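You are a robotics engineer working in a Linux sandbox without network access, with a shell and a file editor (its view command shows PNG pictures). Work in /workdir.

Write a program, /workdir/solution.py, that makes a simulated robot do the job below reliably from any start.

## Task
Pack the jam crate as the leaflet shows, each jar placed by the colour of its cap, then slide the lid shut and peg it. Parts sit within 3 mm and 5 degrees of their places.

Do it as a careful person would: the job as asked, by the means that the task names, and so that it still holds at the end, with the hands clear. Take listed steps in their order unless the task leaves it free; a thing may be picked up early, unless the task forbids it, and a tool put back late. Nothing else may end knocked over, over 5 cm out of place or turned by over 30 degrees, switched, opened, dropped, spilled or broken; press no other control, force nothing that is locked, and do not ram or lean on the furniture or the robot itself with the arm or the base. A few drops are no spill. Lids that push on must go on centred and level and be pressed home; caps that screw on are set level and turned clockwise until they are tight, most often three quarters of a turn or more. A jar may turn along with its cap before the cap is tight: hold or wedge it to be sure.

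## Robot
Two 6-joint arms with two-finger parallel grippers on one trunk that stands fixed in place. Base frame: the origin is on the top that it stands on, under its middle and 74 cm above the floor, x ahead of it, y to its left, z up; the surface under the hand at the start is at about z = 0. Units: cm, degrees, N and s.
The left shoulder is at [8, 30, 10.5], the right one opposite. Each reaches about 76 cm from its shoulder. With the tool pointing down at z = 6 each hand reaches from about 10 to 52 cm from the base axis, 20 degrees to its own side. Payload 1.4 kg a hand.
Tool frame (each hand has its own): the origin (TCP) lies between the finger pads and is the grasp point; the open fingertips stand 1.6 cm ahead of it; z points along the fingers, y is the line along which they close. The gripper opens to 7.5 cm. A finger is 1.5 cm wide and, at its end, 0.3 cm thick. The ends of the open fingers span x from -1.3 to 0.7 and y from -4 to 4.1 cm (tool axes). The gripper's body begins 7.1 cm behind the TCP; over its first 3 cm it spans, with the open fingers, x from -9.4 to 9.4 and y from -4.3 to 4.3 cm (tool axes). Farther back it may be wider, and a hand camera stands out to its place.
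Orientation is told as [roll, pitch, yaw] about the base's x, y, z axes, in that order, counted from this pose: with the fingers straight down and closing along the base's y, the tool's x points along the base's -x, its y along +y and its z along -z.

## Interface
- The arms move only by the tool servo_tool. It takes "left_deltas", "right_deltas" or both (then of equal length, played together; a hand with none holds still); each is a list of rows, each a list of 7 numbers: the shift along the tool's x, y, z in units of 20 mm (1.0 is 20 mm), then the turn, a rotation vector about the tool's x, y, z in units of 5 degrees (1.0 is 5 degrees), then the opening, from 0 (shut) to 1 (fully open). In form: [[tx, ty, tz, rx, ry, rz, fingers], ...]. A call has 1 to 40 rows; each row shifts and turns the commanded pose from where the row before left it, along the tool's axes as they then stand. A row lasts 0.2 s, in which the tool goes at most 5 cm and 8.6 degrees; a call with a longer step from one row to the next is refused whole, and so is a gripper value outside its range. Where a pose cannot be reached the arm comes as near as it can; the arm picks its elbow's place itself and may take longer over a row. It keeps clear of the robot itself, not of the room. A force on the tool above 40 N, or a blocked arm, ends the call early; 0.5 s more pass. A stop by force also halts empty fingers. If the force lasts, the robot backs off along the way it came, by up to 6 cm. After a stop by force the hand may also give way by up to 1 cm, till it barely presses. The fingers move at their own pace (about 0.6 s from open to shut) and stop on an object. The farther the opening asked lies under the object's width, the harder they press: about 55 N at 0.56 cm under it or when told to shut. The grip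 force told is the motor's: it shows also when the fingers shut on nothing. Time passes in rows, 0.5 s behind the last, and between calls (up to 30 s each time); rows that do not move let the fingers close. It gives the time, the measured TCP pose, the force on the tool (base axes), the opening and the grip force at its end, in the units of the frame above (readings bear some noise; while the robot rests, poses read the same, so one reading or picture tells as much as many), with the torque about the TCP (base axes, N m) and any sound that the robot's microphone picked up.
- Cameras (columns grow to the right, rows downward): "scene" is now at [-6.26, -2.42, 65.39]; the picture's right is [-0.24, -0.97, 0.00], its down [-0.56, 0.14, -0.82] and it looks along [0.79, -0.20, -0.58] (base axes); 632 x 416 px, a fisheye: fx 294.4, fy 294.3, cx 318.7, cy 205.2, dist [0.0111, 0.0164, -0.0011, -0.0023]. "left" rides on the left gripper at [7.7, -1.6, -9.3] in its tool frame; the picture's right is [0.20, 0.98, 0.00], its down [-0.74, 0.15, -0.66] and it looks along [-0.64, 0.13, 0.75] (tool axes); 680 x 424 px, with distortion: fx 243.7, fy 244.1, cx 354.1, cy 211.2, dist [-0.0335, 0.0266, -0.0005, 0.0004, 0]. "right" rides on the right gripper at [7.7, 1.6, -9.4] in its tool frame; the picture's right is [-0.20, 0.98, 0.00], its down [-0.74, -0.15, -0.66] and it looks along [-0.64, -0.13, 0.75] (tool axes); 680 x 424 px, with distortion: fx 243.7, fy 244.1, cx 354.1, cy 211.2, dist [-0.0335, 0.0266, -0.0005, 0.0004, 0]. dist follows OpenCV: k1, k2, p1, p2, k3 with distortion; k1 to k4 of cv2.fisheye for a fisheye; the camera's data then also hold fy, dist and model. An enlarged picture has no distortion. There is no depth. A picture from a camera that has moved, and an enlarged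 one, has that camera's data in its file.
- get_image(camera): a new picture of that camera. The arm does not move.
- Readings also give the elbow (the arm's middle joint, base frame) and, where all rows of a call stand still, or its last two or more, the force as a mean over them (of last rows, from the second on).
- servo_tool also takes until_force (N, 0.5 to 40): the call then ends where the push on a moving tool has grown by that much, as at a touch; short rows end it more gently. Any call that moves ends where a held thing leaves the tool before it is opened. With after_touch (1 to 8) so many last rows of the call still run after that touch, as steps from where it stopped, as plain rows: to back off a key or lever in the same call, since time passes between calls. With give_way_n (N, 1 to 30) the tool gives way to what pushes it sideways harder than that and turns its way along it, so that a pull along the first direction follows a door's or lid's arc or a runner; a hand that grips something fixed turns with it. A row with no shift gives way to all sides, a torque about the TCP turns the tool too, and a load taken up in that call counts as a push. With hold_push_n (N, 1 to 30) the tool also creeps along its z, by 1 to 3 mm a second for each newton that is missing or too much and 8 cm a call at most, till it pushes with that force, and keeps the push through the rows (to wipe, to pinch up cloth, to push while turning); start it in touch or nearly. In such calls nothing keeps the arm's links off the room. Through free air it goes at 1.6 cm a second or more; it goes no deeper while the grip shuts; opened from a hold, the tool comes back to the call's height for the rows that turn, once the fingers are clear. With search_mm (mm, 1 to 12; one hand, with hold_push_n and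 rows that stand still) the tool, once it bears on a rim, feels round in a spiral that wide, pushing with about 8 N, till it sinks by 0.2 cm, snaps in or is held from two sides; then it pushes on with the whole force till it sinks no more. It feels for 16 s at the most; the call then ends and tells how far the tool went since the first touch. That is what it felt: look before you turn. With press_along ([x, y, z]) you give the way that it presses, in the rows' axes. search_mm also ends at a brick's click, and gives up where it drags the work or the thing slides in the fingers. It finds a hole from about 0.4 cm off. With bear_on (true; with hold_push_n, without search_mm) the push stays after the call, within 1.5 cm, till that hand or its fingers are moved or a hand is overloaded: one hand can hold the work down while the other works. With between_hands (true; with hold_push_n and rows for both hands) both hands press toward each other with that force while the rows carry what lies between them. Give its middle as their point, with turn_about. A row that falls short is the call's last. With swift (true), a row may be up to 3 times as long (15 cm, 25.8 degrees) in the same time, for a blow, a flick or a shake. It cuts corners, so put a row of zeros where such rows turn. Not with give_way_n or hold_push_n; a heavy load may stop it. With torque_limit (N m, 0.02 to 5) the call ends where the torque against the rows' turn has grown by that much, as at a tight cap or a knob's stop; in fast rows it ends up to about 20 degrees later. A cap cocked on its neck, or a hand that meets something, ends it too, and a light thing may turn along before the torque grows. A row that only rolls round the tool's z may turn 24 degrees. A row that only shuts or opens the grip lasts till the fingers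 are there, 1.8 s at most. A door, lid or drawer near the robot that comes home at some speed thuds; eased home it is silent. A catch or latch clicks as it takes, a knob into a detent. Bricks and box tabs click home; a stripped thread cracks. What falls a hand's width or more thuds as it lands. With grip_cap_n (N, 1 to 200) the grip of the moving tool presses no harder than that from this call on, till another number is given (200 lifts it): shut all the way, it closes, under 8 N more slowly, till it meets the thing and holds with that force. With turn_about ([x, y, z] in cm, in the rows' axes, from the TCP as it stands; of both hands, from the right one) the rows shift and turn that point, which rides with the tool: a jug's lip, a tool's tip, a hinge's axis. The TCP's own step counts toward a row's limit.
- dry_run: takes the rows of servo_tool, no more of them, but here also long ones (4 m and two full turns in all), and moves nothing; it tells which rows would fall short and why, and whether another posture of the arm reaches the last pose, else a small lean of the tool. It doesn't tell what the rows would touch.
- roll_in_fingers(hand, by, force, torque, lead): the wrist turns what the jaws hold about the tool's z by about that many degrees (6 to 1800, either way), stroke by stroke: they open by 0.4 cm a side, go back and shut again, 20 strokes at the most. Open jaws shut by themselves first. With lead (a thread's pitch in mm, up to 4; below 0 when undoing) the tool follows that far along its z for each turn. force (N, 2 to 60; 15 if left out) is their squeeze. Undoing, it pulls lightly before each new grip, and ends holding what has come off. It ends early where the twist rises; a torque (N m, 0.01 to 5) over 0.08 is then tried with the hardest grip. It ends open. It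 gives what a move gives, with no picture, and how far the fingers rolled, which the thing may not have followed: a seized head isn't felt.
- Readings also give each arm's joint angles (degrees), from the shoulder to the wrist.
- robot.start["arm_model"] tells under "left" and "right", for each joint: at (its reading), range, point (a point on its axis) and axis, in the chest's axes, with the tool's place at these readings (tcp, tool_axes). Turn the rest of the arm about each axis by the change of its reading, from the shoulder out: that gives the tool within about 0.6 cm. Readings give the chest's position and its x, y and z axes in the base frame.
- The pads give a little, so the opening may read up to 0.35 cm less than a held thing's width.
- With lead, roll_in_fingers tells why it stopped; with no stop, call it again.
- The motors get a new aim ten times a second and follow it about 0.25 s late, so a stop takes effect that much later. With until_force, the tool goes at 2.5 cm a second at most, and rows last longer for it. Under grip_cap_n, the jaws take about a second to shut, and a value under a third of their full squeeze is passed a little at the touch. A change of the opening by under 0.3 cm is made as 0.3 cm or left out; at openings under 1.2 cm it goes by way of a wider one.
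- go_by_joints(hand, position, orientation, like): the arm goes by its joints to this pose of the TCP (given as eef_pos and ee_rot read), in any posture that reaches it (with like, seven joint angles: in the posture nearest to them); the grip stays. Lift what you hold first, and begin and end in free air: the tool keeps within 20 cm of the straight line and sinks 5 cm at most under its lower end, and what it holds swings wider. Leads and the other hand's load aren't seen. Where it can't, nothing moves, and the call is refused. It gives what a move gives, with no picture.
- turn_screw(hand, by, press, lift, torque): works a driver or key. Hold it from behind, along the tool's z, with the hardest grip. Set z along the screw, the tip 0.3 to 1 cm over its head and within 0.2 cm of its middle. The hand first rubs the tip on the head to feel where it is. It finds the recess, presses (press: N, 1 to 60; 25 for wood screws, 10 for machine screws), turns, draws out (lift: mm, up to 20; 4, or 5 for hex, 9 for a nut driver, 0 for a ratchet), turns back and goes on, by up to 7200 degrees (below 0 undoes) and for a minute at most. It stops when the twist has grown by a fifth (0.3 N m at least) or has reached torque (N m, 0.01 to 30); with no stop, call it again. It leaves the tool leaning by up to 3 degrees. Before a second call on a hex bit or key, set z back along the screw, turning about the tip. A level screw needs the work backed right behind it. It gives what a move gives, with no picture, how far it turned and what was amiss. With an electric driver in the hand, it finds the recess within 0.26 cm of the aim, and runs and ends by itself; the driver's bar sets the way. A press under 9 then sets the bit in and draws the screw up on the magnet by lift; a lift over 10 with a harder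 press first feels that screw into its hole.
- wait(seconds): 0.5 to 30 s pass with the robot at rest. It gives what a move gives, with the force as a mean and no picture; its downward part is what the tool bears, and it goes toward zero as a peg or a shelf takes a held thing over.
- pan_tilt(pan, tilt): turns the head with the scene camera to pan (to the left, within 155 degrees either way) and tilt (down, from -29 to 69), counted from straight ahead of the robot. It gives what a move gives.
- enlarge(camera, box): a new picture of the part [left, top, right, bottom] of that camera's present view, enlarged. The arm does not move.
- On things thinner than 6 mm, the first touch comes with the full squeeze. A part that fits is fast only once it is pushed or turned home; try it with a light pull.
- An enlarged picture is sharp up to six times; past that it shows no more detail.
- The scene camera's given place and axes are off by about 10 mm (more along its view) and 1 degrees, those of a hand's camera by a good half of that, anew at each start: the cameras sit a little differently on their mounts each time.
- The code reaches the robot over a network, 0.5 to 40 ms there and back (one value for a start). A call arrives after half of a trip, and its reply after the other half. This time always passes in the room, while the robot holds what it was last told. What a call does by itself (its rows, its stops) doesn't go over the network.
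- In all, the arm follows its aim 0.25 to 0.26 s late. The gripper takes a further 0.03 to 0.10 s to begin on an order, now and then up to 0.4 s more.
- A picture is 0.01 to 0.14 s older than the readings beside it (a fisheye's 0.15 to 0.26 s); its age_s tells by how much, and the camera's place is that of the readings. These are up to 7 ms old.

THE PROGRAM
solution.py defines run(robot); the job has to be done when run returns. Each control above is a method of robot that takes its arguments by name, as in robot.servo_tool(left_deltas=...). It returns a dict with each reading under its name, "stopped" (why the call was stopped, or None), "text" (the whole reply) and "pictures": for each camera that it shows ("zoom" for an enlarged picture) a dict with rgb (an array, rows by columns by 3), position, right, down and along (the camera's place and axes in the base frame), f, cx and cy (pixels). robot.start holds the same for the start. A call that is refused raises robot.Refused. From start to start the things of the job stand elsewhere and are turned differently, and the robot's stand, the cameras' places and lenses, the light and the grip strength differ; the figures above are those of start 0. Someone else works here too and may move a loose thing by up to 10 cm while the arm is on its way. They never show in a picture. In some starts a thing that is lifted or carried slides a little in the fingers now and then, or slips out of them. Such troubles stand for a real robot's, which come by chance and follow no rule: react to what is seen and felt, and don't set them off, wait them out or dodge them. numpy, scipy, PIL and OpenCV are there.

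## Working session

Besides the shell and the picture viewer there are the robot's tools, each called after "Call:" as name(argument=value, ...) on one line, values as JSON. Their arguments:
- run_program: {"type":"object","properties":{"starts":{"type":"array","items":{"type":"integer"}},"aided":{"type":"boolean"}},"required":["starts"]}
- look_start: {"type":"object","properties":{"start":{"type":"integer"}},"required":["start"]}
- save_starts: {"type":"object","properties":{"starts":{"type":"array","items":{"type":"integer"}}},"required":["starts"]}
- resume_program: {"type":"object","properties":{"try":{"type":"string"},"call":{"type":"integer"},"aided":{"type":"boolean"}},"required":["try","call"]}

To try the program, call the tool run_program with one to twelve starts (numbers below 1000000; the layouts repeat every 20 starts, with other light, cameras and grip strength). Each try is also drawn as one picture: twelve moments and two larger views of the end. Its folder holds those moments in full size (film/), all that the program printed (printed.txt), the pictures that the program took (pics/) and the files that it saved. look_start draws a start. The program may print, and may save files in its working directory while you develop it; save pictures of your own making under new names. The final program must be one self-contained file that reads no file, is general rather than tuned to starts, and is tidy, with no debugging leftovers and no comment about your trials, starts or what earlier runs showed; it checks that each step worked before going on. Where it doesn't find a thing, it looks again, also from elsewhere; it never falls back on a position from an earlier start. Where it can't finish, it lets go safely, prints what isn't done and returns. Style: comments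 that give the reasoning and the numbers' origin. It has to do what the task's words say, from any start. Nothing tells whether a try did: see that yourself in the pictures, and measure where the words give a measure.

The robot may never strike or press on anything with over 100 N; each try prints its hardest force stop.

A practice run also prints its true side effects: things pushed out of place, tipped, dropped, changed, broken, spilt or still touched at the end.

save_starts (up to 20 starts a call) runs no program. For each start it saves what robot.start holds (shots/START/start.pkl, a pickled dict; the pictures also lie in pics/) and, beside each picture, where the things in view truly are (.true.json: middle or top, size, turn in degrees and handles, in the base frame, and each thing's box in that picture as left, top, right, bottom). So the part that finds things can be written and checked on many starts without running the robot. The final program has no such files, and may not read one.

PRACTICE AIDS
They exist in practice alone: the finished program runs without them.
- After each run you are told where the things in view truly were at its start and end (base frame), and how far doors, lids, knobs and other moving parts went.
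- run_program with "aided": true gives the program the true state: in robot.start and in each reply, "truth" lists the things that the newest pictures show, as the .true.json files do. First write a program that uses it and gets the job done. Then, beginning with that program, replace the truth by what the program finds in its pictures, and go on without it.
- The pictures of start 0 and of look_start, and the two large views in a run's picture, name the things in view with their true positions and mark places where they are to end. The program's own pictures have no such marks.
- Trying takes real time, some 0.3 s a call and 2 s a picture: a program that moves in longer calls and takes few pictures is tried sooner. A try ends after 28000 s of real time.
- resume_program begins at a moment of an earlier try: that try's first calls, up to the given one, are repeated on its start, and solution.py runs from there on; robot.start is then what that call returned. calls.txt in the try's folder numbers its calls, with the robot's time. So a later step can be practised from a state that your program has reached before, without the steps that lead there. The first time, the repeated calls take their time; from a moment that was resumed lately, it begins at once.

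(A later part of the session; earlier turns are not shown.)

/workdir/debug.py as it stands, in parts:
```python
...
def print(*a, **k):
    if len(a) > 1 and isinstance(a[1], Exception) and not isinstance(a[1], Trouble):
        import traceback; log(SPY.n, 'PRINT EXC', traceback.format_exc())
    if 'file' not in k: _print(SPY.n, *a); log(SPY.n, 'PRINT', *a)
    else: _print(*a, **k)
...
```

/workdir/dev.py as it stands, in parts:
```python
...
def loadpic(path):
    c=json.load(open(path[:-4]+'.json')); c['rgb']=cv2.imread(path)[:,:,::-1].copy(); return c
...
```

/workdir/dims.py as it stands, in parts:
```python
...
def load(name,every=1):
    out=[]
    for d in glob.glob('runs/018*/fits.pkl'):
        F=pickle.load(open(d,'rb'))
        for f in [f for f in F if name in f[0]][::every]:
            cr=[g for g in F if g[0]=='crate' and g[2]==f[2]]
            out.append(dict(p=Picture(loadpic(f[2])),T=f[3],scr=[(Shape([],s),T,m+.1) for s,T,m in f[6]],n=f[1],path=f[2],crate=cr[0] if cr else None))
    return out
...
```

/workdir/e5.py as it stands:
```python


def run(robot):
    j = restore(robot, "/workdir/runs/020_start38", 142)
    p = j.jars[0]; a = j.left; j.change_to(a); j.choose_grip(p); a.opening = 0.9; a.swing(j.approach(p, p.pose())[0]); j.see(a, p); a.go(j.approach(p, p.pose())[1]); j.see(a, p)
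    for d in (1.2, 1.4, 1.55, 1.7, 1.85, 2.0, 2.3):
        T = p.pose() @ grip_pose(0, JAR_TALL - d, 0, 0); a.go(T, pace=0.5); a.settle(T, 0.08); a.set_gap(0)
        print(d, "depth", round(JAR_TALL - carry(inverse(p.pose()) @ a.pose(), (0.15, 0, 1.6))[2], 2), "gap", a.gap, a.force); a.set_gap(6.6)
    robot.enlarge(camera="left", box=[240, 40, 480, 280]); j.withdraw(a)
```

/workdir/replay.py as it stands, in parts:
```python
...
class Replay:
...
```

```bash
cd /workdir && cat src/j_run.py; cat debug.py; cat scen.py; cat scen.txt
```

```text
    # ------------------------------------------------------------ the whole job

    def change_to(self, arm):
        """Only one arm at a time is over the table. A look at the crate tells how its readings are off."""
        if self.working is not arm:
            self.park(self.left if arm is self.right else self.right)
            self.working = arm
            if arm.held is None:
                self.view_crate(arm)

    def fit_part(self, part):
        """Take a part from wherever it is, or is held, to its place."""
        if part.waiting:
            self.grasp(part)
            if not self.entered(part):
                self.lift(part)
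        self.change_to(part.arm)
        if not self.entered(part):
            self.bring(part)
            {"divider": self.start_divider, "jar": self.start_jar, "lid": self.start_lid, "peg": self.start_peg}[part.kind](part)
        if part is self.lid:
            self.slide_shut(part)
        else:
            if part in self.jars:
                self.line_up(part, (0, 0, 0.7, 0, 0, 0), 0.1)
            self.seat(part)
        self.let_go(part)

    def inspect(self, parts):
        """Measure fitted parts afresh from the head, to about 0.5 mm; neighbours and fingers may have pushed them."""
        self.park(self.right)
        self.park(self.left)
        for part in parts:
            part.put(self.crate, part.place, PLAY[part.kind])
        crate_seen, *seen = self.oversee(self.crate, *parts)
        if not crate_seen:
            raise Lost("the crate is not where it should be")
        for part in [part for part, there in zip(parts, seen) if not there]:
            part.fitted, part.rest = False, None
            raise Lost(f"the {part.name} is not in its place")

    def pack(self):
        """Do whatever is left, in the leaflet's order. A step ends when its parts sit within 0.7 of what is allowed."""
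        self.survey()
        if self.lid.source is None or self.right.held is self.lid:
            self.bring_crate()
        while self.steps:
            parts = self.steps[0]
            for part in parts:
                if not part.fitted:
                    self.fit_part(part)
            self.inspect(parts)
            worst = max(parts, key=lambda part: self.misfit(part) * (part.resets < 3))
            if self.misfit(worst) > 0.7 and worst.resets < 3:
                worst.fitted, worst.resets = False, worst.resets + 1
            else:
                self.steps.pop(0)

    def recover(self):
        """Get both hands into free air after some trouble; a part that is still gripped is kept."""
        # The next looks are taken a little to one side, so that a misleading view is not met twice.
        self.slant = {0: 1, 1: -1, -1: 0}[self.slant]
        for arm in (self.right, self.left):
            part = arm.held
            if part is not None and part.gripped:
                if part is self.lid and self.lid_depth() > -1 and self.height(part) < 1:
                    arm.go(self.tool_for(part, self.lid_offset(-2.0)), pace=0.6, learn=False)
                if part.pose()[2, 3] < CLEAR_Z - 3:
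                    arm.go(pose((0, 0, CLEAR_Z - 2 - part.pose()[2, 3])) @ arm.pose(), pace=0.6, learn=False)
                arm.go(self.lifted(part, part.pose(), arm.pose()), load=part.weight)
                part.loosen(part.slide)
                if self.match(part, arm.camera, arm.look()):
                    continue
                self.put_back(part)
            elif part is not None:
                arm.held, part.parent, part.rest = None, None, None
            if self.crate.parent is arm:
                self.set_crate_down()
            if arm.opening == 0:
                arm.set_gap(arm.gap + 0.8)
            if arm.pose()[2, 3] < 14:
                self.withdraw(arm, arm.pose())
            # What was learnt about this arm may rest on a thing that had been moved.
            self.belief.fade(arm.parts, 0.0, arm.ERRORS)

    def give_up(self):
        """Set down what is held and take both hands clear."""
        self.recover()
        for arm in (self.right, self.left):
            if arm.held is not None:
                self.put_back(arm.held)
            self.park(arm)

    def undone(self):
        return [part.name for part in self.parts
                if not part.fitted or not part.known or self.misfit(part) > 1]


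def run(robot):
    """Work on after any trouble, till five in a row have brought no further part into its place."""
    job = Job(robot)
    troubles, best = 0, 0
    while job.steps and troubles < 5:
        try:
            if troubles:
                job.recover()
            job.pack()
        except Exception as trouble:
            print("Trouble:", trouble)
            fitted = sum(part.fitted for part in job.parts)
            troubles, best = (1, fitted) if fitted > best else (troubles + 1, best)
    if job.steps:
        try:
            job.give_up()
        except Exception as trouble:
            print("Trouble:", trouble)
    undone = job.undone()
    print("Not done: " + ", ".join(undone) if undone else "The crate is packed, shut and pegged.")


# ---- development aids
import pickle, time as _time, os as _os
np.set_printoptions(precision=2, suppress=True, linewidth=200)
LOGF = open('log.txt', 'w')
def log(*a): print(*a, file=LOGF, flush=True)
class Spy:
    last_truth = None
    def __init__(s, robot): s._r, s.n, s.start, s.Refused, s.truth, s.replies, s.t = robot, 0, robot.start, robot.Refused, {}, [], 0
    def __getattr__(s, name):
        def call(**kw):
            r = getattr(s._r, name)(**kw); s.n += 1; s.t = r.get('time', s.t)
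            if r.get('stopped'): log(s.n, 'STOPPED', r['stopped'])
            extra = [l for l in r['text'].split('\n') if any(w in l for w in ('sound', 'heard', 'thud', 'click', 'out of reach', 'microphone'))]
            if extra: log(s.n, 'TEXT', extra)
            if 'pictures' in r and r['pictures']: s.last_truth = r.get('truth')
            s.replies.append((name, {k: v for k, v in r.items() if k != 'pictures'}))
            return r
        return call
NAMES = {'crate': 'jam crate', 'red jar': 'strawberry', 'yellow jar': 'quince', 'purple jar': 'plum', 'green jar': 'gooseberry', 'orange jar': 'apricot', 'blue jar': 'blueberry', 'lid': 'sliding lid', 'peg': 'lid peg', 'long divider': 'long div', 'first short divider': 'short div', 'second short divider': 'short div'}
def true_of(thing):
    tr = getattr(SPY, 'last_truth', None)
    if isinstance(tr, dict): tr = tr.get('things')
    c = [t for t in (tr or []) if NAMES.get(thing.name, '?') in t['name'] and 'leaflet' not in t['name']]
    mid = carry(thing.pose(), (thing.shape.corners.min(0) + thing.shape.corners.max(0)) / 2)
    return min(c, key=lambda t: length(np.array(t['centre']) - mid), default=None), mid
_Fit_init, _Fit_accept = Fit.__init__, Fit.accept
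DRAWN = {}
def _init(self, thing, camera, picture, screens, leeway=(0,) * 6):
    t = _time.time(); _Fit_init(self, thing, camera, picture, screens, leeway)
    log(f'{SPY.n:4d} fit {thing.name:16s} share {self.share:.2f} n {self.count:3d} odd {self.oddness:5.1f} shift', self.shift, 'LOOSE' if np.any(leeway) else '', f'{_time.time() - t:.1f}s')
    self._pic, self._screens = picture, screens
def _accept(self):
    _Fit_accept(self); p = self._pic
    if np.any(self.leeway): log(SPY.n, 'MOVED', self.thing.name, self.shift)
    if not hasattr(p, 'drawn'): p.drawn = cv2.resize(p.rgb[:, :, ::-1].copy(), None, fx=1.5, fy=1.5, interpolation=cv2.INTER_CUBIC); p.number = SPY.n
    P, _, _ = self.thing.shape.samples(p, self.pose, 4, self._screens)
    for u in (p.pixels(carry(self.pose, P)) + .5) * 1.5 - .5: cv2.circle(p.drawn, (int(round(u[0])), int(round(u[1]))), 1, (255, 255, 0), -1)
    cv2.imwrite(f'ov_{p.number:03d}.jpg', p.drawn)
    t, mid = true_of(self.thing)
    if t is not None and JOB and JOB[0].crate.rest is not None:
        c, _ = true_of(JOB[0].crate); rel = ''
        if c is not None and self.thing is not JOB[0].crate and JOB[0].crate.rest is not None:
            mine = carry(inverse(JOB[0].crate.pose()), mid); C = flat(*c['centre'][:2], 0, c['yaw'])
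            rel = f"in crate {mine} true {carry(inverse(C), t['centre'])} yaw {t.get('yaw')} tilt {t.get('tilt')}"
        log('         ok: world err', mid - t['centre'], f"yaw err {wrap(yaw_of(self.thing.pose()) - (t.get('yaw') or 0), 180):.1f}", rel)
Fit.__init__, Fit.accept = _init, _accept
JOB = []
def probe(j, tag, *parts):
    c, _ = true_of(j.crate); C = flat(*c['centre'][:2], 0, c['yaw']); out = []
    for p in parts:
        t, mid = true_of(p)
        if t: out.append(f"| {p.name[:3]} {(carry(inverse(C), t['centre']) - carry(p.place, (p.shape.corners.min(0) + p.shape.corners.max(0)) / 2))[:2 if 'jar' in p.name else 3]}" + (f" yaw {wrap(t['yaw'] - c['yaw'] - 90, 180)}" if 'short' in p.name else ''))
    log(SPY.n, 'PROBE', tag, 'crate', c['centre'][:2], c['yaw'], *out)
def frames_of(j):
    d = {t.name: t for t in j.things}; d.update(mount=j.head.mount, zoom=j.head.camera)
    for a in (j.left, j.right): d.update({a.side: a, a.side + 'cam': a.camera, a.side + 'fing': a.fingers})
    return d
def checkpoint(j):
    d = frames_of(j); names = {id(f): n for n, f in d.items()}; st = dict(x=j.belief.x, spread=j.belief.spread, wide=j.head.wide.__dict__, n=SPY.n, frames={})
    for n, f in d.items():
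        if isinstance(f, Arm): st['frames'][n] = dict({k: v for k, v in f.__dict__.items() if k in 'load lag lag_spread angles opening aim aim_known reading gap force'.split()}, held=f.held and f.held.name)
        else: st['frames'][n] = dict({k: v for k, v in f.__dict__.items() if k in 'own rest fitted source resets grip place opening release'.split()}, parent=names.get(id(f.parent)), **({'arm': f.arm.side} if isinstance(f, Part) else {}))
    st['working'], st['steps'] = j.working and j.working.side, len(j.steps)
    pickle.dump(st, open(f'ck_{SPY.n:03d}.pkl', 'wb'))
def restore(robot, folder, n):
    robot.start = pickle.load(open(f'{folder}/start.pkl', 'rb')); pickle.dump(robot.start, open('start.pkl', 'wb'))
    class Stub:
        start = robot.start
        pan_tilt = wait = lambda s, **k: None
        def get_image(s, camera): return s.start
    j = Job(Stub()); j.robot = j.head.robot = j.left.robot = j.right.robot = robot; st = pickle.load(open(f'{folder}/ck_{n:03d}.pkl', 'rb')); d = frames_of(j); robot.n = n
    j.belief.x, j.belief.spread = st['x'], st['spread']; j.head.wide = Picture.__new__(Picture); j.head.wide.__dict__.update(st['wide'])
    for k, v in st['frames'].items():
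        d[k].__dict__.update({a: d.get(b) if a in ('parent', 'held', 'arm') else b for a, b in v.items()})
    j.working, j.steps = d.get(st.get('working')), j.steps[-st['steps']:]
    return j
def _trace(cls, name):
    f = getattr(cls, name)
    def g(self, *a, **k):
        log(f'{SPY.n:4d} t={SPY.t:.0f} >', name, *[getattr(x, 'name', getattr(x, 'side', x if np.isscalar(x) else '')) for x in a])
        if name.startswith(('fit_part', 'bring', 'recover', 'inspect')): checkpoint(self)
        r = f(self, *a, **k)
        if name in ('sink', 'seat', 'line_up'): log('       ', name, r, 'offset', self.offset(a[0]), f'height {self.height(a[0]):.2f}')
        if name == 'inspect':
            log(SPY.n, 'INSPECT', *[f'| {p.name[:3]} {self.offset(p)[:2]} {self.misfit(p):.2f}' for p in a[0]])
            if SPY.last_truth: probe(self, 'true', *a[0], *(self.shorts + [self.long] if a[0] is self.jars else []))
        return r
    setattr(cls, name, g)
for _n in 'survey seek peer bring_crate view_crate fit_part grasp lift bring line_up try_grooves slide_shut inspect recover give_up sink seat let_go find_guides find_notch'.split():
    if hasattr(Job, _n): _trace(Job, _n)
_go = Arm.go
def _g(self, *poses, **k):
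    _go(self, *poses, **k); T = self.pose(); W = poses[-1]
    log(f'{SPY.n:4d} go {self.side}', W[:3, 3], 'miss', T[:3, 3] - W[:3, 3], turn_of(T @ inverse(W)), 'F', self.force, 'gap', self.gap)
Arm.go = _g
LAGS = []; _ll = Arm.learn_lag
def _l(self, lags, causes, travel):
    LAGS.append((self.side, self.held and self.held.name, lags, causes, travel, self.chain.levers(self.angles, (0, 0, 3.5)))); _ll(self, lags, causes, travel)
Arm.learn_lag = _l
_Job_init = Job.__init__
def _ji(self, robot): _Job_init(self, robot); JOB.append(self)
Job.__init__ = _ji
_print = print
def print(*a, **k):
    if len(a) > 1 and isinstance(a[1], Exception) and not isinstance(a[1], Trouble):
        import traceback; log(SPY.n, 'PRINT EXC', traceback.format_exc())
    if 'file' not in k: _print(SPY.n, *a); log(SPY.n, 'PRINT', *a)
    else: _print(*a, **k)
_cs = Job.cap_fits
def _c(self, jar, camera, picture):
    if jar in self.jars: log(SPY.n, 'cap', jar.name, round(float(picture.sample(picture.pixels(carry(jar.seen_from(camera), CAP_DISC))[None], coloured(picture, jar.colour)).mean()), 2))
    return _cs(self, jar, camera, picture)
Job.cap_fits = _c
_run = run
def run(robot):
    global SPY
    SPY = Spy(robot); t = _time.time(); pickle.dump(robot.start, open('start.pkl', 'wb'))
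    try: _run(SPY)
    finally:
        log('real time', round(_time.time() - t)); pickle.dump(SPY.replies, open('replies.pkl', 'wb')); pickle.dump(LAGS, open('lags.pkl', 'wb'))


# ---- forced troubles
def _scenario(robot):
    for n in range(20):
        s = pickle.load(open(f'/workdir/shots/{n}/start.pkl', 'rb'))
        if np.allclose(s['pictures']['scene']['position'], robot.start['pictures']['scene']['position'], atol=0.011) and np.allclose(s['left_eef_pos'], robot.start['left_eef_pos'], atol=0.06): return n
def once(name, test, action, before=False, times=1):
    f, left = getattr(Job, name), [times]
    def g(self, *a, **k):
        hit = left[0] > 0 and test(self, *a)
        if hit: left[0] -= 1
        if hit and before: log(SPY.n, 'PRINT forced', name); r = action(self, *a); return r
        r = f(self, *a, **k)
        if hit: log(SPY.n, 'PRINT forced', name); action(self, *a)
        return r
    setattr(Job, name, g)
def drop(j, p, *a):
    p.arm.set_gap(p.arm.gap + 1.0); p.arm.robot.wait(seconds=0.5); p.arm.go(pose((0, 0, 2.5 * (p.arm.pose()[2, 3] < 14))) @ p.arm.pose()); p.arm.set_gap(0); p.arm.aim_known = False
    raise Trouble('forced drop')
def low_drop(h):
    def act(j, p): p.arm.go(pose((0, 0, h)) @ p.arm.pose(), pace=0.6, learn=False, load=p.weight); drop(j, p)
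    return act
def fail(j, p, *a): raise Trouble('forced failure')
def slid(j, p): j.put_back(p); raise Lost('forced slide')
def mid_drop(share):
    def act(j, p):
        arm = p.arm; goal = arm.angles_for(j.hover(p, j.lid_offset(-2.0, rise=2.0) if p is j.lid else (0, 0, CLEAR_Z - p.place[2, 3], 0, 0, 0)))
        arm.swing(arm.pose_at(arm.angles + share * (goal - arm.angles), j.belief.x)); drop(j, p)
    return act
def named(*names): return lambda j, p, *a: p.name in names
def blind(finder, *names): once(finder, lambda j, t, eye: t.name in names and eye is j.head, lambda *a: False, True, len(names))
_run2 = run
def run(robot):
    n = _scenario(robot); log('0 PRINT scenario', n)
    exec(open('/workdir/scen.txt').read(), globals(), dict(n=n))
    _run2(robot)
JARS = [c + ' jar' for c in CELLS]
if n == 0: once('lift', named('lid'), drop); [once('lift', named(c), drop) for c in JARS]
if n == 1: once('lift', named('lid'), low_drop(4.5), True); [once('lift', named(c), drop) for c in JARS]
if n == 2: once('bring', named('lid'), mid_drop(0.5), True)
if n == 3: once('bring', named('lid'), drop)
if n == 4: once('bring', named('red jar'), mid_drop(0.2), True); once('bring', named('purple jar'), mid_drop(0.2), True); once('bring', named('yellow jar'), mid_drop(0.2), True)
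if n == 5: once('bring', named('red jar'), mid_drop(0.45), True); once('bring', named('purple jar'), mid_drop(0.45), True); once('bring', named('yellow jar'), mid_drop(0.45), True)
if n == 6: once('bring', named('red jar'), mid_drop(0.7), True); once('bring', named('purple jar'), mid_drop(0.7), True)
if n == 7: once('bring', named('purple jar'), mid_drop(0.35), True); once('bring', named('green jar'), mid_drop(0.5), True); once('bring', named('blue jar'), mid_drop(0.3), True)
if n == 8: once('bring', named('yellow jar'), mid_drop(0.85), True); once('bring', named('blue jar'), mid_drop(0.85), True)
if n == 9: [once('bring', named(c), drop) for c in JARS]
if n == 10: once('bring', named('green jar'), mid_drop(0.15), True); once('bring', named('orange jar'), mid_drop(0.6), True)
if n == 11: once('bring', named('green jar'), mid_drop(0.8), True); once('bring', named('lid'), mid_drop(0.2), True)
```

```bash
cd /workdir && cat lg.sh ev.sh rs.sh ovs.py; ls -d */026* 2>/dev/null | head -20; ls | head -100
```

```text
#!/bin/bash
# lg.sh RUN from to : compact log
awk -v a=$2 -v b=$3 '{n=$1+0; if($1 ~ /^[0-9]+$/) cur=n; if(cur>=a && cur<=b) print}' runs/$1/log.txt | sed -e 's/  */ /g' -e 's/\[ /[/g' -e 's/ \]/]/g' -e 's/ [0-9.]*s$//' -e 's/ ok: world err/   w/' -e 's/ yaw err [-0-9.]*//' -e 's/ yaw [-0-9.]* tilt/ tilt/' | cut -c1-170
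#!/bin/bash
# ev.sh RUN : notable events of each try
for d in /workdir/runs/$1*; do echo "== $(basename $d)"; grep -h 'PRINT\|MOVED\|STOPPED\|TEXT\|sink False\|real time\|> peer' $d/log.txt | sed -e 's/  */ /g' -e 's/\[ /[/g' -e 's/ \]/]/g' | cut -c1-200 | head -${2:-14}; grep -h 'PROBE.*red\|INSPECT.*red' $d/log.txt | sed -e 's/  */ /g' -e 's/\[ /[/g' -e 's/ \]/]/g' -e 's/PROBE true crate[^|]*/TRUE/' | tail -${3:-2}; done
#!/bin/bash
# rs.sh RUNDIR N 'python statements using j' : build a resuming solution.py
cd /workdir
printf '\n\ndef run(robot):\n    j = restore(robot, "/workdir/runs/%s", %s)\n    %s\n' "$1" "$2" "$3" > e5.py
cat src/*.py e5.py debug.py > solution.py
import cv2,numpy as np,sys,glob
d=glob.glob('/workdir/runs/'+sys.argv[1])[0]; H=int(sys.argv[2]); cols=int(sys.argv[3])
ims=[cv2.imread(f'{d}/ov_{int(n):03d}.jpg') for n in sys.argv[4:]]
ims=[cv2.resize(i,None,fx=H/i.shape[0],fy=H/i.shape[0],interpolation=cv2.INTER_AREA) for i in ims if i is not None]
rows=[np.hstack(ims[k:k+cols]) for k in range(0,len(ims),cols)]; W=max(r.shape[1] for r in rows)
cv2.imwrite('/workdir/m.png',np.vstack([np.pad(r,((0,0),(0,W-r.shape[1]),(0,0))) for r in rows]))
runs/026_start0
runs/026_start1
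runs/026_start10
runs/026_start11
runs/026_start2
runs/026_start3
runs/026_start4
runs/026_start5
runs/026_start6
runs/026_start7
runs/026_start8
runs/026_start9
F.pkl
F2.pkl
__pycache__
bm.pkl
bm0.py
bm1.py
bmt.pkl
build.sh
col.py
debug.py
dev.py
dimfit.py
dims.py
dims2.py
dims3.py
e1.py
e2.py
e3.py
e4.py
e5.py
ed.py
est.py
est1.py
ev.sh
exp_base.py
exp_base2.py
f1.py
f2.py
fits.pkl
g.pkl
g2.pkl
geo1.py
geo10.py
geo11.py
geo2.py
geo3.py
geo4.py
geo5.py
geo6.py
geo7.py
geo8.py
geo9.py
hue.pkl
hue.py
hue2.py
ir.py
js2.py
jst.py
k1.py
kin.py
lg.sh
m.png
m0.png
m12.png
m16.png
m2.png
m4.png
m8.png
mock.py
mont.py
mv.py
old
ov_347.jpg
ov_348.jpg
ov_354.jpg
ov_355.jpg
ov_361.jpg
ov_362.jpg
ov_366.jpg
ov_371.jpg
ov_373.jpg
ov_387.jpg
ov_413.jpg
ovs.py
pg1.py
pg2.py
pics
rck.py
replay.py
rp.py
rs.sh
runs
scen.py
scen.txt
sh.py
shots
sk.py
sol018.py
solution.py
src
src_019
src_022
src_024
src_025
start0
t1.py
t2.py
t3.py
tl.py
```

```bash
cd /workdir && ./lg.sh 026_start2 409 440 | head -90; ls runs/026_start2 | grep -v ov_ | head -50
```

```text
 410 go right [24.92 -22.73 15.22] miss [0.12 -0. -0.09] [0.12 -0.2 -0.15] F [-1.8 -1.4 -3.7] gap 2.51
411 PRINT Trouble: forced drop
 411 t=560 > recover
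 412 t=561 > survey
 414 t=566 > seek crate 
 415 fit crate share 0.99 n 965 odd 1.3 shift [0.03 -0.04 0.05 -0.02 -0.13 -0.06]
   w [0.14 -0.06 -0.01] 
 415 t=566 > seek parts tray 
 416 fit parts tray share 0.61 n 499 odd 9.4 shift [0.21 0.34 -0.78 0.11 0.15 -0.14]
 417 fit parts tray share 0.80 n 212 odd 4.8 shift [0.51 0.32 -0.31 1.65 -0.49 0.91]
 417 fit parts tray share 0.79 n 211 odd 4.7 shift [-0.52 -0.31 -0.3 -1.67 0.39 0.9]
 417 fit parts tray share 0.82 n 213 odd 8.0 shift [-0.08 -0.11 0.7 -0.85 -0.95 -1.1]
 417 fit parts tray share 0.80 n 216 odd 16.6 shift [0.35 -0.32 1.14 -0.08 0.15 -0.17]
 418 fit parts tray share 0.74 n 513 odd 14.9 shift [-0.19 0.18 0.93 -1.82 -0.54 -1.85]
 418 fit parts tray share 0.74 n 519 odd 15.6 shift [0.22 -0.2 0.97 1.76 0.48 -1.8]
 418 fit parts tray share 0.74 n 513 odd 14.9 shift [-0.19 0.18 0.93 -1.82 -0.54 -1.85]
 418 t=566 > seek lid 
 419 fit lid share 0.18 n 490 odd 3.2 shift [-0.42 0.04 0.02 -0.37 -0.15 0.54]
 420 fit lid share 0.71 n 125 odd 16.0 shift [-0.03 -0.24 -0.36 -0.2 -0.21 0.11]
 420 fit lid share 0.71 n 125 odd 30.0 shift [-1.02 -0.23 -0.43 -0.19 -0.16 0.07]
 420 fit lid share 0.61 n 201 odd 21.9 shift [0.35 -0.61 0.24 -0.04 -0.23 0.03]
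 420 fit lid share 0.63 n 200 odd 18.9 shift [-0.57 -0.42 -0.07 0.19 0.23 0.07]
 420 fit lid share 0.60 n 199 odd 39.7 shift [-1.56 -0.43 -0.05 0.13 0.22 0.08]
 420 fit lid share 0.38 n 185 odd 17.7 shift [1.06 0.07 0.29 -0.07 -0.07 0.05]
 420 fit lid share 0.40 n 184 odd 8.0 shift [0.2 0.15 -0.39 -0.06 -0.16 -0.02]
 420 fit lid share 0.35 n 193 odd 1.2 shift [0.06 0.06 -0.15 0.02 0.01 -0.11]
 420 fit lid share 0.36 n 195 odd 9.1 shift [-0.92 0.03 -0.08 -0. 0.1 -0.01]
 420 fit lid share 0.30 n 212 odd 3.0 shift [0.13 0.19 0.02 0.07 -0.05 0.19]
 420 fit lid share 0.39 n 227 odd 14.7 shift [1.04 0.17 0.07 0.07 -0.02 0.33]
 420 fit lid share 0.43 n 215 odd 11.8 shift [0.76 0.1 0.25 0.12 -0.01 0.27]
 420 fit lid share 0.48 n 217 odd 16.7 shift [-0.1 0.38 -0.26 -0.12 -0.37 -0.77]
 420 fit lid share 0.47 n 214 odd 16.3 shift [-0.84 0.24 0.03 0.02 -0.35 -0.51]
 420 fit lid share 0.37 n 214 odd 16.1 shift [-1.12 0.21 -0.02 -0.01 0.01 0.32]
 420 fit lid share 0.31 n 201 odd 6.0 shift [0.52 0.21 0.03 0.03 -0.06 0.15]
 420 fit lid share 0.51 n 184 odd 23.9 shift [1.39 0.19 0.09 0.06 -0.03 0.25]
 420 fit lid share 0.61 n 180 odd 15.9 shift [1.09 0.21 0.05 0.03 -0.18 0.08]
420 cap purple jar 1.0
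 421 fit lid share 0.98 n 104 odd 1.2 shift [-0.05 -0.29 0.81 -0.27 -0.06 -1.13]
 421 fit lid share 0.00 n 0 odd 0.1 shift [0. 0.3 -0.1 -0.2 0.11 0.11]
 421 fit lid share 0.00 n 0 odd 0.8 shift [0.93 0.05 0.08 0.11 -0.23 0.04]
 421 fit lid share 0.99 n 37 odd 3.9 shift [0.4 -0.29 0.29 2.18 -7.13 -0.56]
 422 fit lid share 0.95 n 122 odd 5.3 shift [-0.16 -0.57 -0.34 6.61 5.4 1.49]
 422 fit lid share 0.93 n 153 odd 0.3 shift [-0.21 0.18 -0.12 -0.77 1.22 -0.92]
 422 fit lid share 0.95 n 122 odd 5.3 shift [-0.16 -0.57 -0.34 6.61 5.4 1.49]
   w [-0.26 19.73 -1.2] in crate [3.96 2.2 1.79] true [23.75 2.91 3.] tilt 0
 422 t=566 > seek peg 
 423 fit peg share 0.06 n 91 odd 1.8 shift [0.43 0.04 0.06 -0.02 -0.02 0.36]
 424 fit peg share 0.07 n 82 odd 2.7 shift [0.36 0.51 -0.01 -0.04 -0.01 0.9]
 424 t=566 > peer right 10
 426 fit crate share 0.98 n 168 odd 3.2 shift [0.97 -3.16 -1.08 -1.57 -1.51 5.11]
   w [0.17 -0.12 -0.02] 
 426 fit lid share 0.57 n 46 odd 18.2 shift [0. -0.02 -1.04 -1.41 2.95 -0.4]
 427 fit peg share 0.32 n 68 odd 34.2 shift [0.8 2.28 -0.22 0.13 0. 3.11]
 428 t=598 > peer left -10
 430 fit crate share 0.96 n 281 odd 0.7 shift [0.54 0.98 0.42 -0.05 -1.35 2.22]
   w [0.17 -0.12 -0.02] 
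 430 fit lid share 0.00 n 0 odd 0.0 shift [0. 0. 0. 0. 0. 0.]
 431 fit peg share 0.00 n 0 odd 0.0 shift [0. 0. 0. 0. 0. 0.]
 432 t=604 > peer right 65
 434 fit crate share 0.93 n 206 odd 5.6 shift [-0.04 0.7 0.21 -0.56 0.43 0.25]
   w [0.24 0. -0.02] 
 434 fit lid share 0.74 n 61 odd 5.7 shift [0.21 0.02 -0.72 -0.44 1.1 -0.1]
   w [-0.03 19.81 -1.81] in crate [3.94 2.31 1.18] true [23.75 2.91 3.] tilt 0
 435 fit peg share 0.32 n 34 odd 2.4 shift [0.48 0.05 0.09 -0.01 -0.05 0.45]
 436 t=612 > peer left -65
 438 fit crate share 0.93 n 276 odd 8.2 shift [0.53 -0.45 0.62 0.06 -1.36 0.05]
   w [0.13 0.04 -0.02] 
 438 fit lid share 0.83 n 24 odd 0.2 shift [-0.01 -0.03 0.03 0.1 -0.09 0.01]
   w [-0.17 19.82 -1.78] in crate [3.96 2.3 1.21] true [23.75 2.91 3.] tilt 0
 439 fit peg share 0.28 n 76 odd 5.5 shift [-0.65 -0.5 -0.12 0.14 0.01 -1.1]
440 PRINT Trouble: the peg is not to be seen
 440 t=621 > recover
 440 t=621 > survey
 440 t=621 > seek crate 
calls.txt
ck_030.pkl
ck_045.pkl
ck_058.pkl
ck_083.pkl
ck_085.pkl
ck_095.pkl
ck_118.pkl
ck_129.pkl
ck_151.pkl
ck_153.pkl
ck_166.pkl
ck_194.pkl
ck_206.pkl
ck_233.pkl
ck_244.pkl
ck_274.pkl
ck_284.pkl
ck_308.pkl
ck_318.pkl
ck_349.pkl
ck_360.pkl
ck_390.pkl
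ck_392.pkl
ck_411.pkl
ck_440.pkl
ck_460.pkl
ck_480.pkl
ck_500.pkl
film
film.png
lags.pkl
log.txt
pics
printed.txt
replies.pkl
solution.py
start.pkl
```

```bash
cd /workdir && for d in runs/01[89]* runs/02[0-5]*; do if grep -q 'left the tool\|slipped out' $d/log.txt 2>/dev/null; then echo "== $d"; grep -B3 -A1 'STOPPED.*left the tool\|slipped out' $d/log.txt | sed -e 's/  */ /g' | cut -c1-190 | head -14; fi; done
```

```text
== runs/018_start0
 53 fit long divider share 0.90 n 134 odd 65.2 shift [ 1.39 0.29 -0.67 5.31 2.01 -0.54] LOOSE 0.2s
 ok: world err [ 2.82 -0.13 1.35] yaw err 0.5 in crate [27.07 25.34 12.46] true [27.41 22.78 11.1 ] yaw -89.0 tilt 21
 53 t=89 > bring long divider
54 STOPPED stopped in row 24 (right hand): the held thing left the tool; the commanded pose is now the measured one
54 PRINT Trouble: the right arm stopped: stopped in row 24 (right hand): the held thing left the tool; the commanded pose is now the measured one
== runs/018_start6
 162 fit purple jar share 0.89 n 155 odd 1.2 shift [-0.11 0.05 0.05 -0.19 0.04 -0.03] LOOSE 0.2s
 ok: world err [-1.2 -0.16 0.01] yaw err -83.0 in crate [-17.99 0.46 3.83] true [-18.01 0.39 3.8 ] yaw -97.0 tilt 0
 164 go left [22.63 21.39 10.4 ] miss [ 0.2 -0.01 -0.14] [-0.12 -0.11 0.16] F [ 1.6 -0.7 -5.1] gap 4.89
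165 STOPPED stopped in row 4 (left hand): the held thing left the tool; the commanded pose is now the measured one
165 PRINT Trouble: the left arm stopped: stopped in row 4 (left hand): the held thing left the tool; the commanded pose is now the measured one
== runs/020_start33
 297 fit green jar share 0.89 n 182 odd 4.0 shift [ 0.13 0.04 0.01 -0.09 0.1 -0.03] 0.2s
 ok: world err [-0.64 0.43 -0.1 ] yaw err -37.0 in crate [-18.63 17.61 3.69] true [-18.81 17.47 3.8 ] yaw -83.0 tilt 0
 298 t=400 > lift green jar
299 STOPPED stopped in row 5 (left hand): the held thing left the tool; the commanded pose is now the measured one
299 PRINT Trouble: the left arm stopped: stopped in row 5 (left hand): the held thing left the tool; the commanded pose is now the measured one
== runs/020_start37
319 MOVED blue jar [ 0.12 -0.03 -0.66 -0.36 -0.59 0. ]
 ok: world err [-0.18 0.02 -0.12] yaw err 57.0 in crate [-28.76 8.98 12.68] true [-28.93 8.9 12.8 ] yaw -57.0 tilt 0
 319 t=397 > bring blue jar
320 STOPPED stopped in row 23 (left hand): the held thing left the tool; the commanded pose is now the measured one
320 PRINT Trouble: the left arm stopped: stopped in row 23 (left hand): the held thing left the tool; the commanded pose is now the measured one
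== runs/020_start39
 331 fit orange jar share 0.93 n 163 odd 1.3 shift [ 0.02 -0. -0.09 -0.02 0.09 0.01] 0.2s
 ok: world err [-0.34 -0.35 -0.06] yaw err 31.0 in crate [-28.28 1.05 3.73] true [-28.32 1.01 3.8 ] yaw -71.0 tilt 0
 332 t=429 > lift orange jar
333 STOPPED stopped in row 5 (left hand): the held thing left the tool; the commanded pose is now the measured one
333 PRINT Trouble: the left arm stopped: stopped in row 5 (left hand): the held thing left the tool; the commanded pose is now the measured one
== runs/022_start40
 ok: world err [-0.55 -0.4 -0.08] yaw err -17.0 in crate [-19.22 7.46 3.74] true [-19.2 7.6 3.8] yaw -123.0 tilt 0
 156 t=222 > lift red jar
 157 go left [30.72 21.62 9.98] miss [-0.12 0.02 -0.22] [0.12 0.37 0.12] F [ 1. 0.2 -4.7] gap 4.95
158 STOPPED stopped in row 4 (left hand): the held thing left the tool; the commanded pose is now the measured one
158 PRINT Trouble: the left arm stopped: stopped in row 4 (left hand): the held thing left the tool; the commanded pose is now the measured one
== runs/023_start10
 ok: world err [-0.01 -0.31 -0.06] yaw err -55.0 in crate [-17.84 9.12 3.75] true [-17.9 9.1 3.8] yaw -125.0 tilt 0
 188 t=255 > lift red jar
 189 go left [33.08 21.33 9.88] miss [ 0.01 -0. -0.31] [0.01 0.4 0. ] F [ 3.4 -1.3 -3.7] gap 4.93
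190 STOPPED stopped in row 6 (left hand): the held thing left the tool; the commanded pose is now the measured one
190 PRINT Trouble: the left arm stopped: stopped in row 6 (left hand): the held thing left the tool; the commanded pose is now the measured one
== runs/023_start9
 ok: world err [-0.36 0.07 -0.04] yaw err 29.0 in crate [-27.48 0.83 3.75] true [-27.49 0.98 3.8 ] yaw -69.0 tilt 0
 427 t=580 > lift orange jar
 428 go left [23.4 30.89 10.05] miss [-0. -0.02 -0.1 ] [-0.07 -0.08 0. ] F [-0.2 -0.4 -4.7] gap 4.9
429 STOPPED stopped in row 5 (left hand): the held thing left the tool; the commanded pose is now the measured one
429 PRINT Trouble: the left arm stopped: stopped in row 5 (left hand): the held thing left the tool; the commanded pose is now the measured one
== runs/025_start61
 ok: world err [ 0.06 0.88 -0.07] yaw err -17.0 in crate [-19.22 18.45 3.7 ] true [-19.16 18.54 3.8 ] yaw -83.0 tilt 0
 265 t=393 > lift green jar
 266 go left [41.88 22.59 9.89] miss [-0.01 -0.08 -0.19] [ 0.05 0.4 -0.08] F [-1.1 -0.5 -5. ] gap 4.91
267 STOPPED stopped in row 6 (left hand): the held thing left the tool; the commanded pose is now the measured one
267 PRINT Trouble: the left arm stopped: stopped in row 6 (left hand): the held thing left the tool; the commanded pose is now the measured one
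--
 ok: world err [-0.15 0.71 -0.07] yaw err 55.0 in crate [-27.67 9.4 3.74] true [-27.65 9.44 3.8 ] yaw -55.0 tilt 0
 324 t=470 > lift blue jar
 325 go left [32.64 31.13 10.13] miss [-0.04 -0. -0.09] [0.01 0.2 0. ] F [-1.6 -0.5 -6. ] gap 4.86
326 STOPPED stopped in row 4 (left hand): the held thing left the tool; the commanded pose is now the measured one
326 PRINT Trouble: the left arm stopped: stopped in row 4 (left hand): the held thing left the tool; the commanded pose is now the measured one
```

```bash
cd /workdir && python3 - <<'E'
import pickle,glob,numpy as np
for d in sorted(glob.glob('runs/01[89]*')+glob.glob('runs/02[0-5]*')):
    try: R=pickle.load(open(d+'/replies.pkl','rb'))
    except: continue
    for i,(n,r) in enumerate(R):
        if r.get('stopped') and 'left the tool' in str(r['stopped']):
            prev=[q for m,q in R[:i] if 'left_eef_pos' in q][-3:]
            print(d,i+1,r['stopped'][:50],[ (q['time'],q['left_eef_pos']) for q in prev[-2:]],r['time'],r['left_eef_pos'],r['left_finger_gap'])
E
```

```text
runs/018_start0 54 stopped in row 24 (right hand): the held thing lef [(87.7, [24.87, 39.9, 17.15]), (89.4, [24.87, 39.9, 17.15])] 95.6 [24.87, 39.89, 17.15] 7.46
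runs/018_start6 165 stopped in row 4 (left hand): the held thing left  [(254.4, [23.94, 20.47, 8.43]), (256.0, [24.12, 20.5, 10.9])] 257.6 [24.57, 20.35, 15.96] 0.0
runs/020_start33 299 stopped in row 5 (left hand): the held thing left  [(397.9, [41.75, 21.6, 7.58]), (399.7, [41.75, 21.61, 7.53])] 401.8 [42.0, 21.62, 10.68] 0.0
runs/020_start37 320 stopped in row 23 (left hand): the held thing left [(395.8, [32.53, 30.58, 10.29]), (397.4, [32.49, 30.58, 17.46])] 403.2 [22.79, -0.82, 19.57] 0.0
runs/020_start39 333 stopped in row 5 (left hand): the held thing left  [(427.8, [24.89, 31.06, 7.68]), (429.4, [24.79, 31.05, 7.55])] 431.3 [25.14, 31.15, 10.23] 0.0
runs/022_start40 158 stopped in row 4 (left hand): the held thing left  [(222.5, [31.25, 21.99, 7.11]), (224.0, [31.13, 22.05, 9.51])] 225.8 [30.87, 22.11, 14.12] 0.0
runs/023_start10 190 stopped in row 6 (left hand): the held thing left  [(254.9, [32.99, 21.47, 7.17]), (256.4, [33.0, 21.49, 9.47])] 258.8 [32.67, 21.66, 17.37] 0.0
runs/023_start9 429 stopped in row 5 (left hand): the held thing left  [(580.2, [23.67, 30.85, 7.55]), (581.8, [23.71, 30.84, 10.06])] 584.1 [24.21, 30.8, 17.15] 0.0
runs/025_start61 267 stopped in row 6 (left hand): the held thing left  [(392.9, [42.02, 21.77, 7.19]), (394.5, [42.01, 21.7, 9.61])] 396.7 [41.68, 21.64, 17.78] 0.0
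runs/025_start61 326 stopped in row 4 (left hand): the held thing left  [(470.0, [32.87, 30.52, 7.59]), (471.6, [32.82, 30.53, 10.1])] 473.3 [33.22, 30.48, 14.82] 0.0
```

```bash
cd /workdir && cat rck.py; cat replay.py | head -40; cat dev.py; sed -n 180,200p runs/026_start4/calls.txt | cut -c1-150; ls runs/026_start4/pics | tail -5
```

```text
"""replay from a checkpoint with the try's own program; collects accepted fits"""
from replay import *
def rck(d,n,stmt,src=None):
    d=os.path.abspath(d); G={}; os.makedirs('/tmp/rp',exist_ok=True); cwd=os.getcwd(); os.chdir('/tmp/rp')
    exec(open(src or d+'/solution.py').read(),G); r=Replay(d,n); S=G['Spy'](r); G['SPY']=S; out=[]; F=G['Fit']; a0=F.accept
    def acc(s): a0(s); out.append((s.thing.name,r.n,r.path,s.pose,s.share,s.count,[(sh.solids,T,m) for sh,T,m in s._screens]))
    r.path=None; F.accept=acc; j=G['restore'](S,d,n); out.clear()
    try: exec(stmt,G,dict(j=j))
    except (EOFError,AssertionError,G['Trouble']) as e: pass
    os.chdir(cwd); return out,G,j
"""Replay a recorded try with the very same program; dumps accepted fits. usage: replay.py SOLUTION RUNDIR"""
import sys,pickle,glob,os,numpy as np
from dev import loadpic
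class Refused(Exception): pass
class Replay:
    Refused=Refused
    def __init__(s,d,at=0):
        s.start=pickle.load(open(d+'/start.pkl','rb')); s.R=pickle.load(open(d+'/replies.pkl','rb')); s.n=at
        P=[p for p in sorted(glob.glob(d+'/pics/*.png')) if '/000_' not in p]; s.P=dict(zip([i for i,(n,_) in enumerate(s.R) if n in('get_image','enlarge')],P))
    def __getattr__(s,name):
        def call(**kw):
            if s.n>=len(s.R): raise EOFError
            n,r=s.R[s.n]; assert n==name,(s.n,n,name); r=dict(r)
            if s.n in s.P: s.path=s.P[s.n]; r['pictures']={s.path.split('_')[-1][:-4]:loadpic(s.path)}
            s.n+=1; return r
        return call
if __name__=='__main__':
    d=os.path.abspath(sys.argv[2]); src=open(sys.argv[1]).read(); src=src[:src.index('# ---- development aids')]
    G={}; exec(src,G); r=Replay(d); out=[]; F=G['Fit']; i0,a0=F.__init__,F.accept
    def ini(s,thing,camera,picture,screens,*a,**k): i0(s,thing,camera,picture,screens,*a,**k); s.scr=screens; picture.path=getattr(picture,'path',r.__dict__.get('path'))  ; s.path=picture.path
    def acc(s): a0(s); out.append((s.thing.name,r.n,s.path,s.pose,s.share,s.count,[(sh.solids,T,m) for sh,T,m in s.scr]))
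    F.__init__,F.accept=ini,acc
    try: G['run'](r)
    except (EOFError,AssertionError) as e: print('ended',r.n,len(r.R),repr(e))
    pickle.dump(out,open(d+'/fits.pkl','wb')); print(d,len(out),r.n)
import json, cv2, numpy as np, glob
np.set_printoptions(precision=2,suppress=True,linewidth=200)
def source(upto='z'):
    return ''.join(open(f).read() for f in sorted(glob.glob('/workdir/src/*.py')) if f.split('/')[-1][0]<=upto)
def loadpic(path):
    c=json.load(open(path[:-4]+'.json')); c['rgb']=cv2.imread(path)[:,:,::-1].copy(); return c
def pic(run,n,cam='*'):
    return loadpic(sorted(glob.glob(f'/workdir/runs/{run}*/pics/{n:03d}_{cam}.png'))[0])
180 309.1 s servo_tool
181 310.2 s wait
182 310.9 s servo_tool
183 312.0 s servo_tool
184 313.0 s servo_tool
185 313.7 s go_by_joints
186 316.6 s servo_tool
187 316.7 s enlarge
188 317.4 s enlarge
189 317.8 s enlarge
190 318.4 s enlarge
191 318.7 s enlarge
192 319.0 s enlarge
193 319.3 s enlarge
194 320.7 s enlarge
195 320.8 s enlarge
196 322.8 s servo_tool
197 322.8 s get_image
198 324.1 s enlarge
199 324.3 s enlarge
200 324.4 s enlarge
368_zoom.png
369_left.json
369_left.png
371_left.json
371_left.png
```

```bash
cd /workdir && cat > lj0.py <<'E'
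from replay import *
import cv2
# first overview picture after the last forced drop
ims=[]
for s,n in ((0,510),(1,519),(4,183),(5,181),(6,168),(7,204),(10,275),(11,273)):
    d=f'/workdir/runs/026_start{s}'; r=Replay(d,n)
    ks=[k for k in sorted(r.P) if k>=n and r.R[k][0]=='enlarge']
    best=None
    for k in ks[:14]:
        p=loadpic(r.P[k])
        if best is None or p['f']<best[0]['f']-1: best=(p,k)
    p,k=best; print(s,k,r.P[k],p['f'])
    im=p['rgb'][:,:,::-1].copy(); im=cv2.resize(im[130:480,40:460],None,fx=1.1,fy=1.1); cv2.putText(im,str(s),(5,25),0,1,(0,0,255),2); ims.append(im)
cv2.imwrite('m.png',np.vstack([np.hstack(ims[:4]),np.hstack(ims[4:])]))
E
python3 lj0.py
```

```text
0 524 /workdir/runs/026_start0/pics/570_zoom.png 242.8
1 533 /workdir/runs/026_start1/pics/581_zoom.png 242.8
4 197 /workdir/runs/026_start4/pics/229_zoom.png 242.8
5 195 /workdir/runs/026_start5/pics/226_zoom.png 242.8
6 182 /workdir/runs/026_start6/pics/214_zoom.png 242.8
7 218 /workdir/runs/026_start7/pics/251_zoom.png 242.8
10 289 /workdir/runs/026_start10/pics/326_zoom.png 242.8
11 287 /workdir/runs/026_start11/pics/324_zoom.png 242.8
```

View /workdir/m.png

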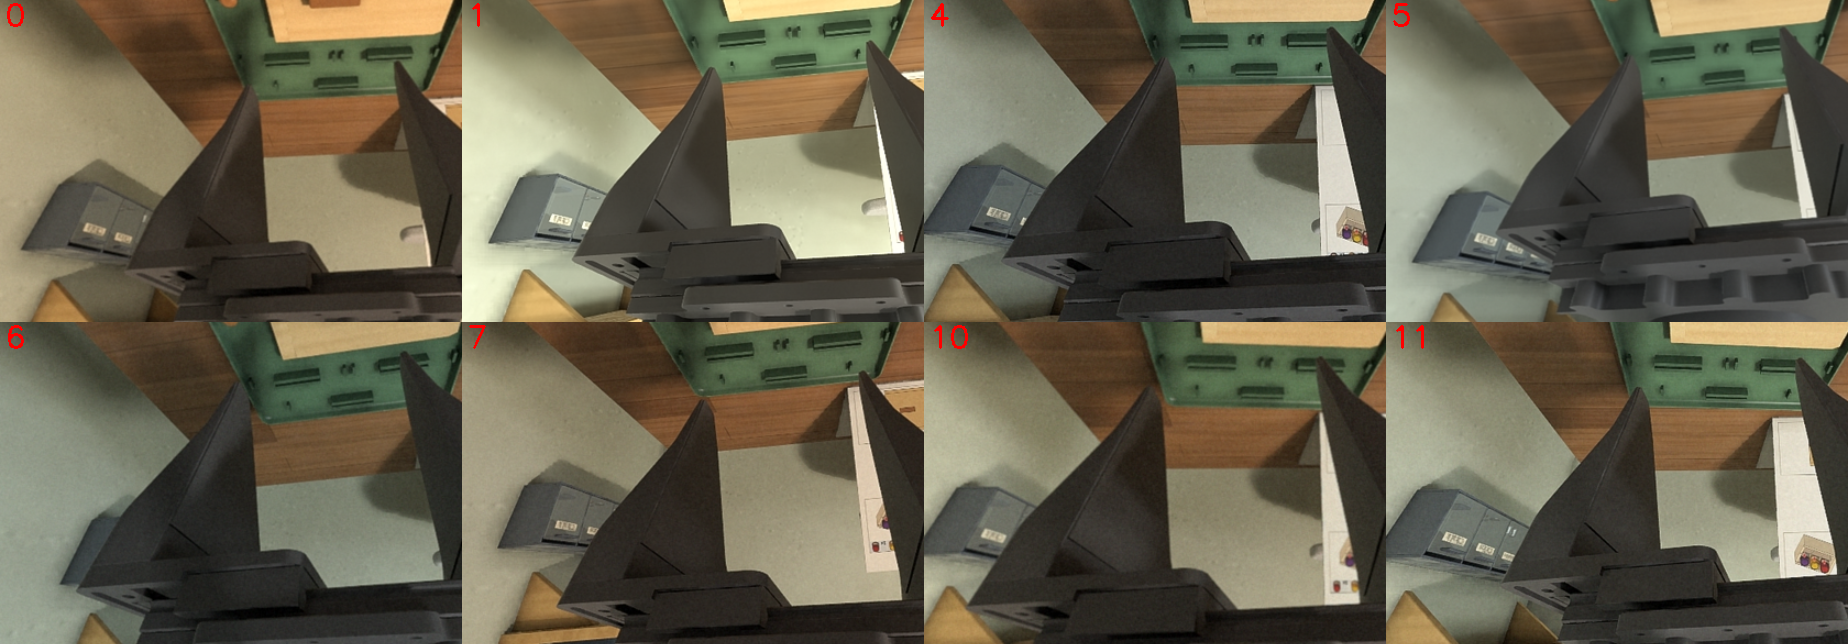

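```bash
cd /workdir && sed -i 's/if best is None or p\[.f.\]<best\[0\]\[.f.\]-1/if p["rgb"].shape[0]==632 and (best is None or p["f"]<best[0]["f"]-1)/; s/im\[130:480,40:460\],None,fx=1.1,fy=1.1/im[200:480,60:400],None,fx=1.35,fy=1.35/' lj0.py && python3 lj0.py
```

```text
0 518 /workdir/runs/026_start0/pics/564_zoom.png 424.4
1 527 /workdir/runs/026_start1/pics/574_zoom.png 430.4
4 191 /workdir/runs/026_start4/pics/223_zoom.png 409.2
5 189 /workdir/runs/026_start5/pics/220_zoom.png 427.1
6 176 /workdir/runs/026_start6/pics/208_zoom.png 419.0
7 212 /workdir/runs/026_start7/pics/245_zoom.png 418.9
10 283 /workdir/runs/026_start10/pics/320_zoom.png 418.0
11 281 /workdir/runs/026_start11/pics/318_zoom.png 421.3
```

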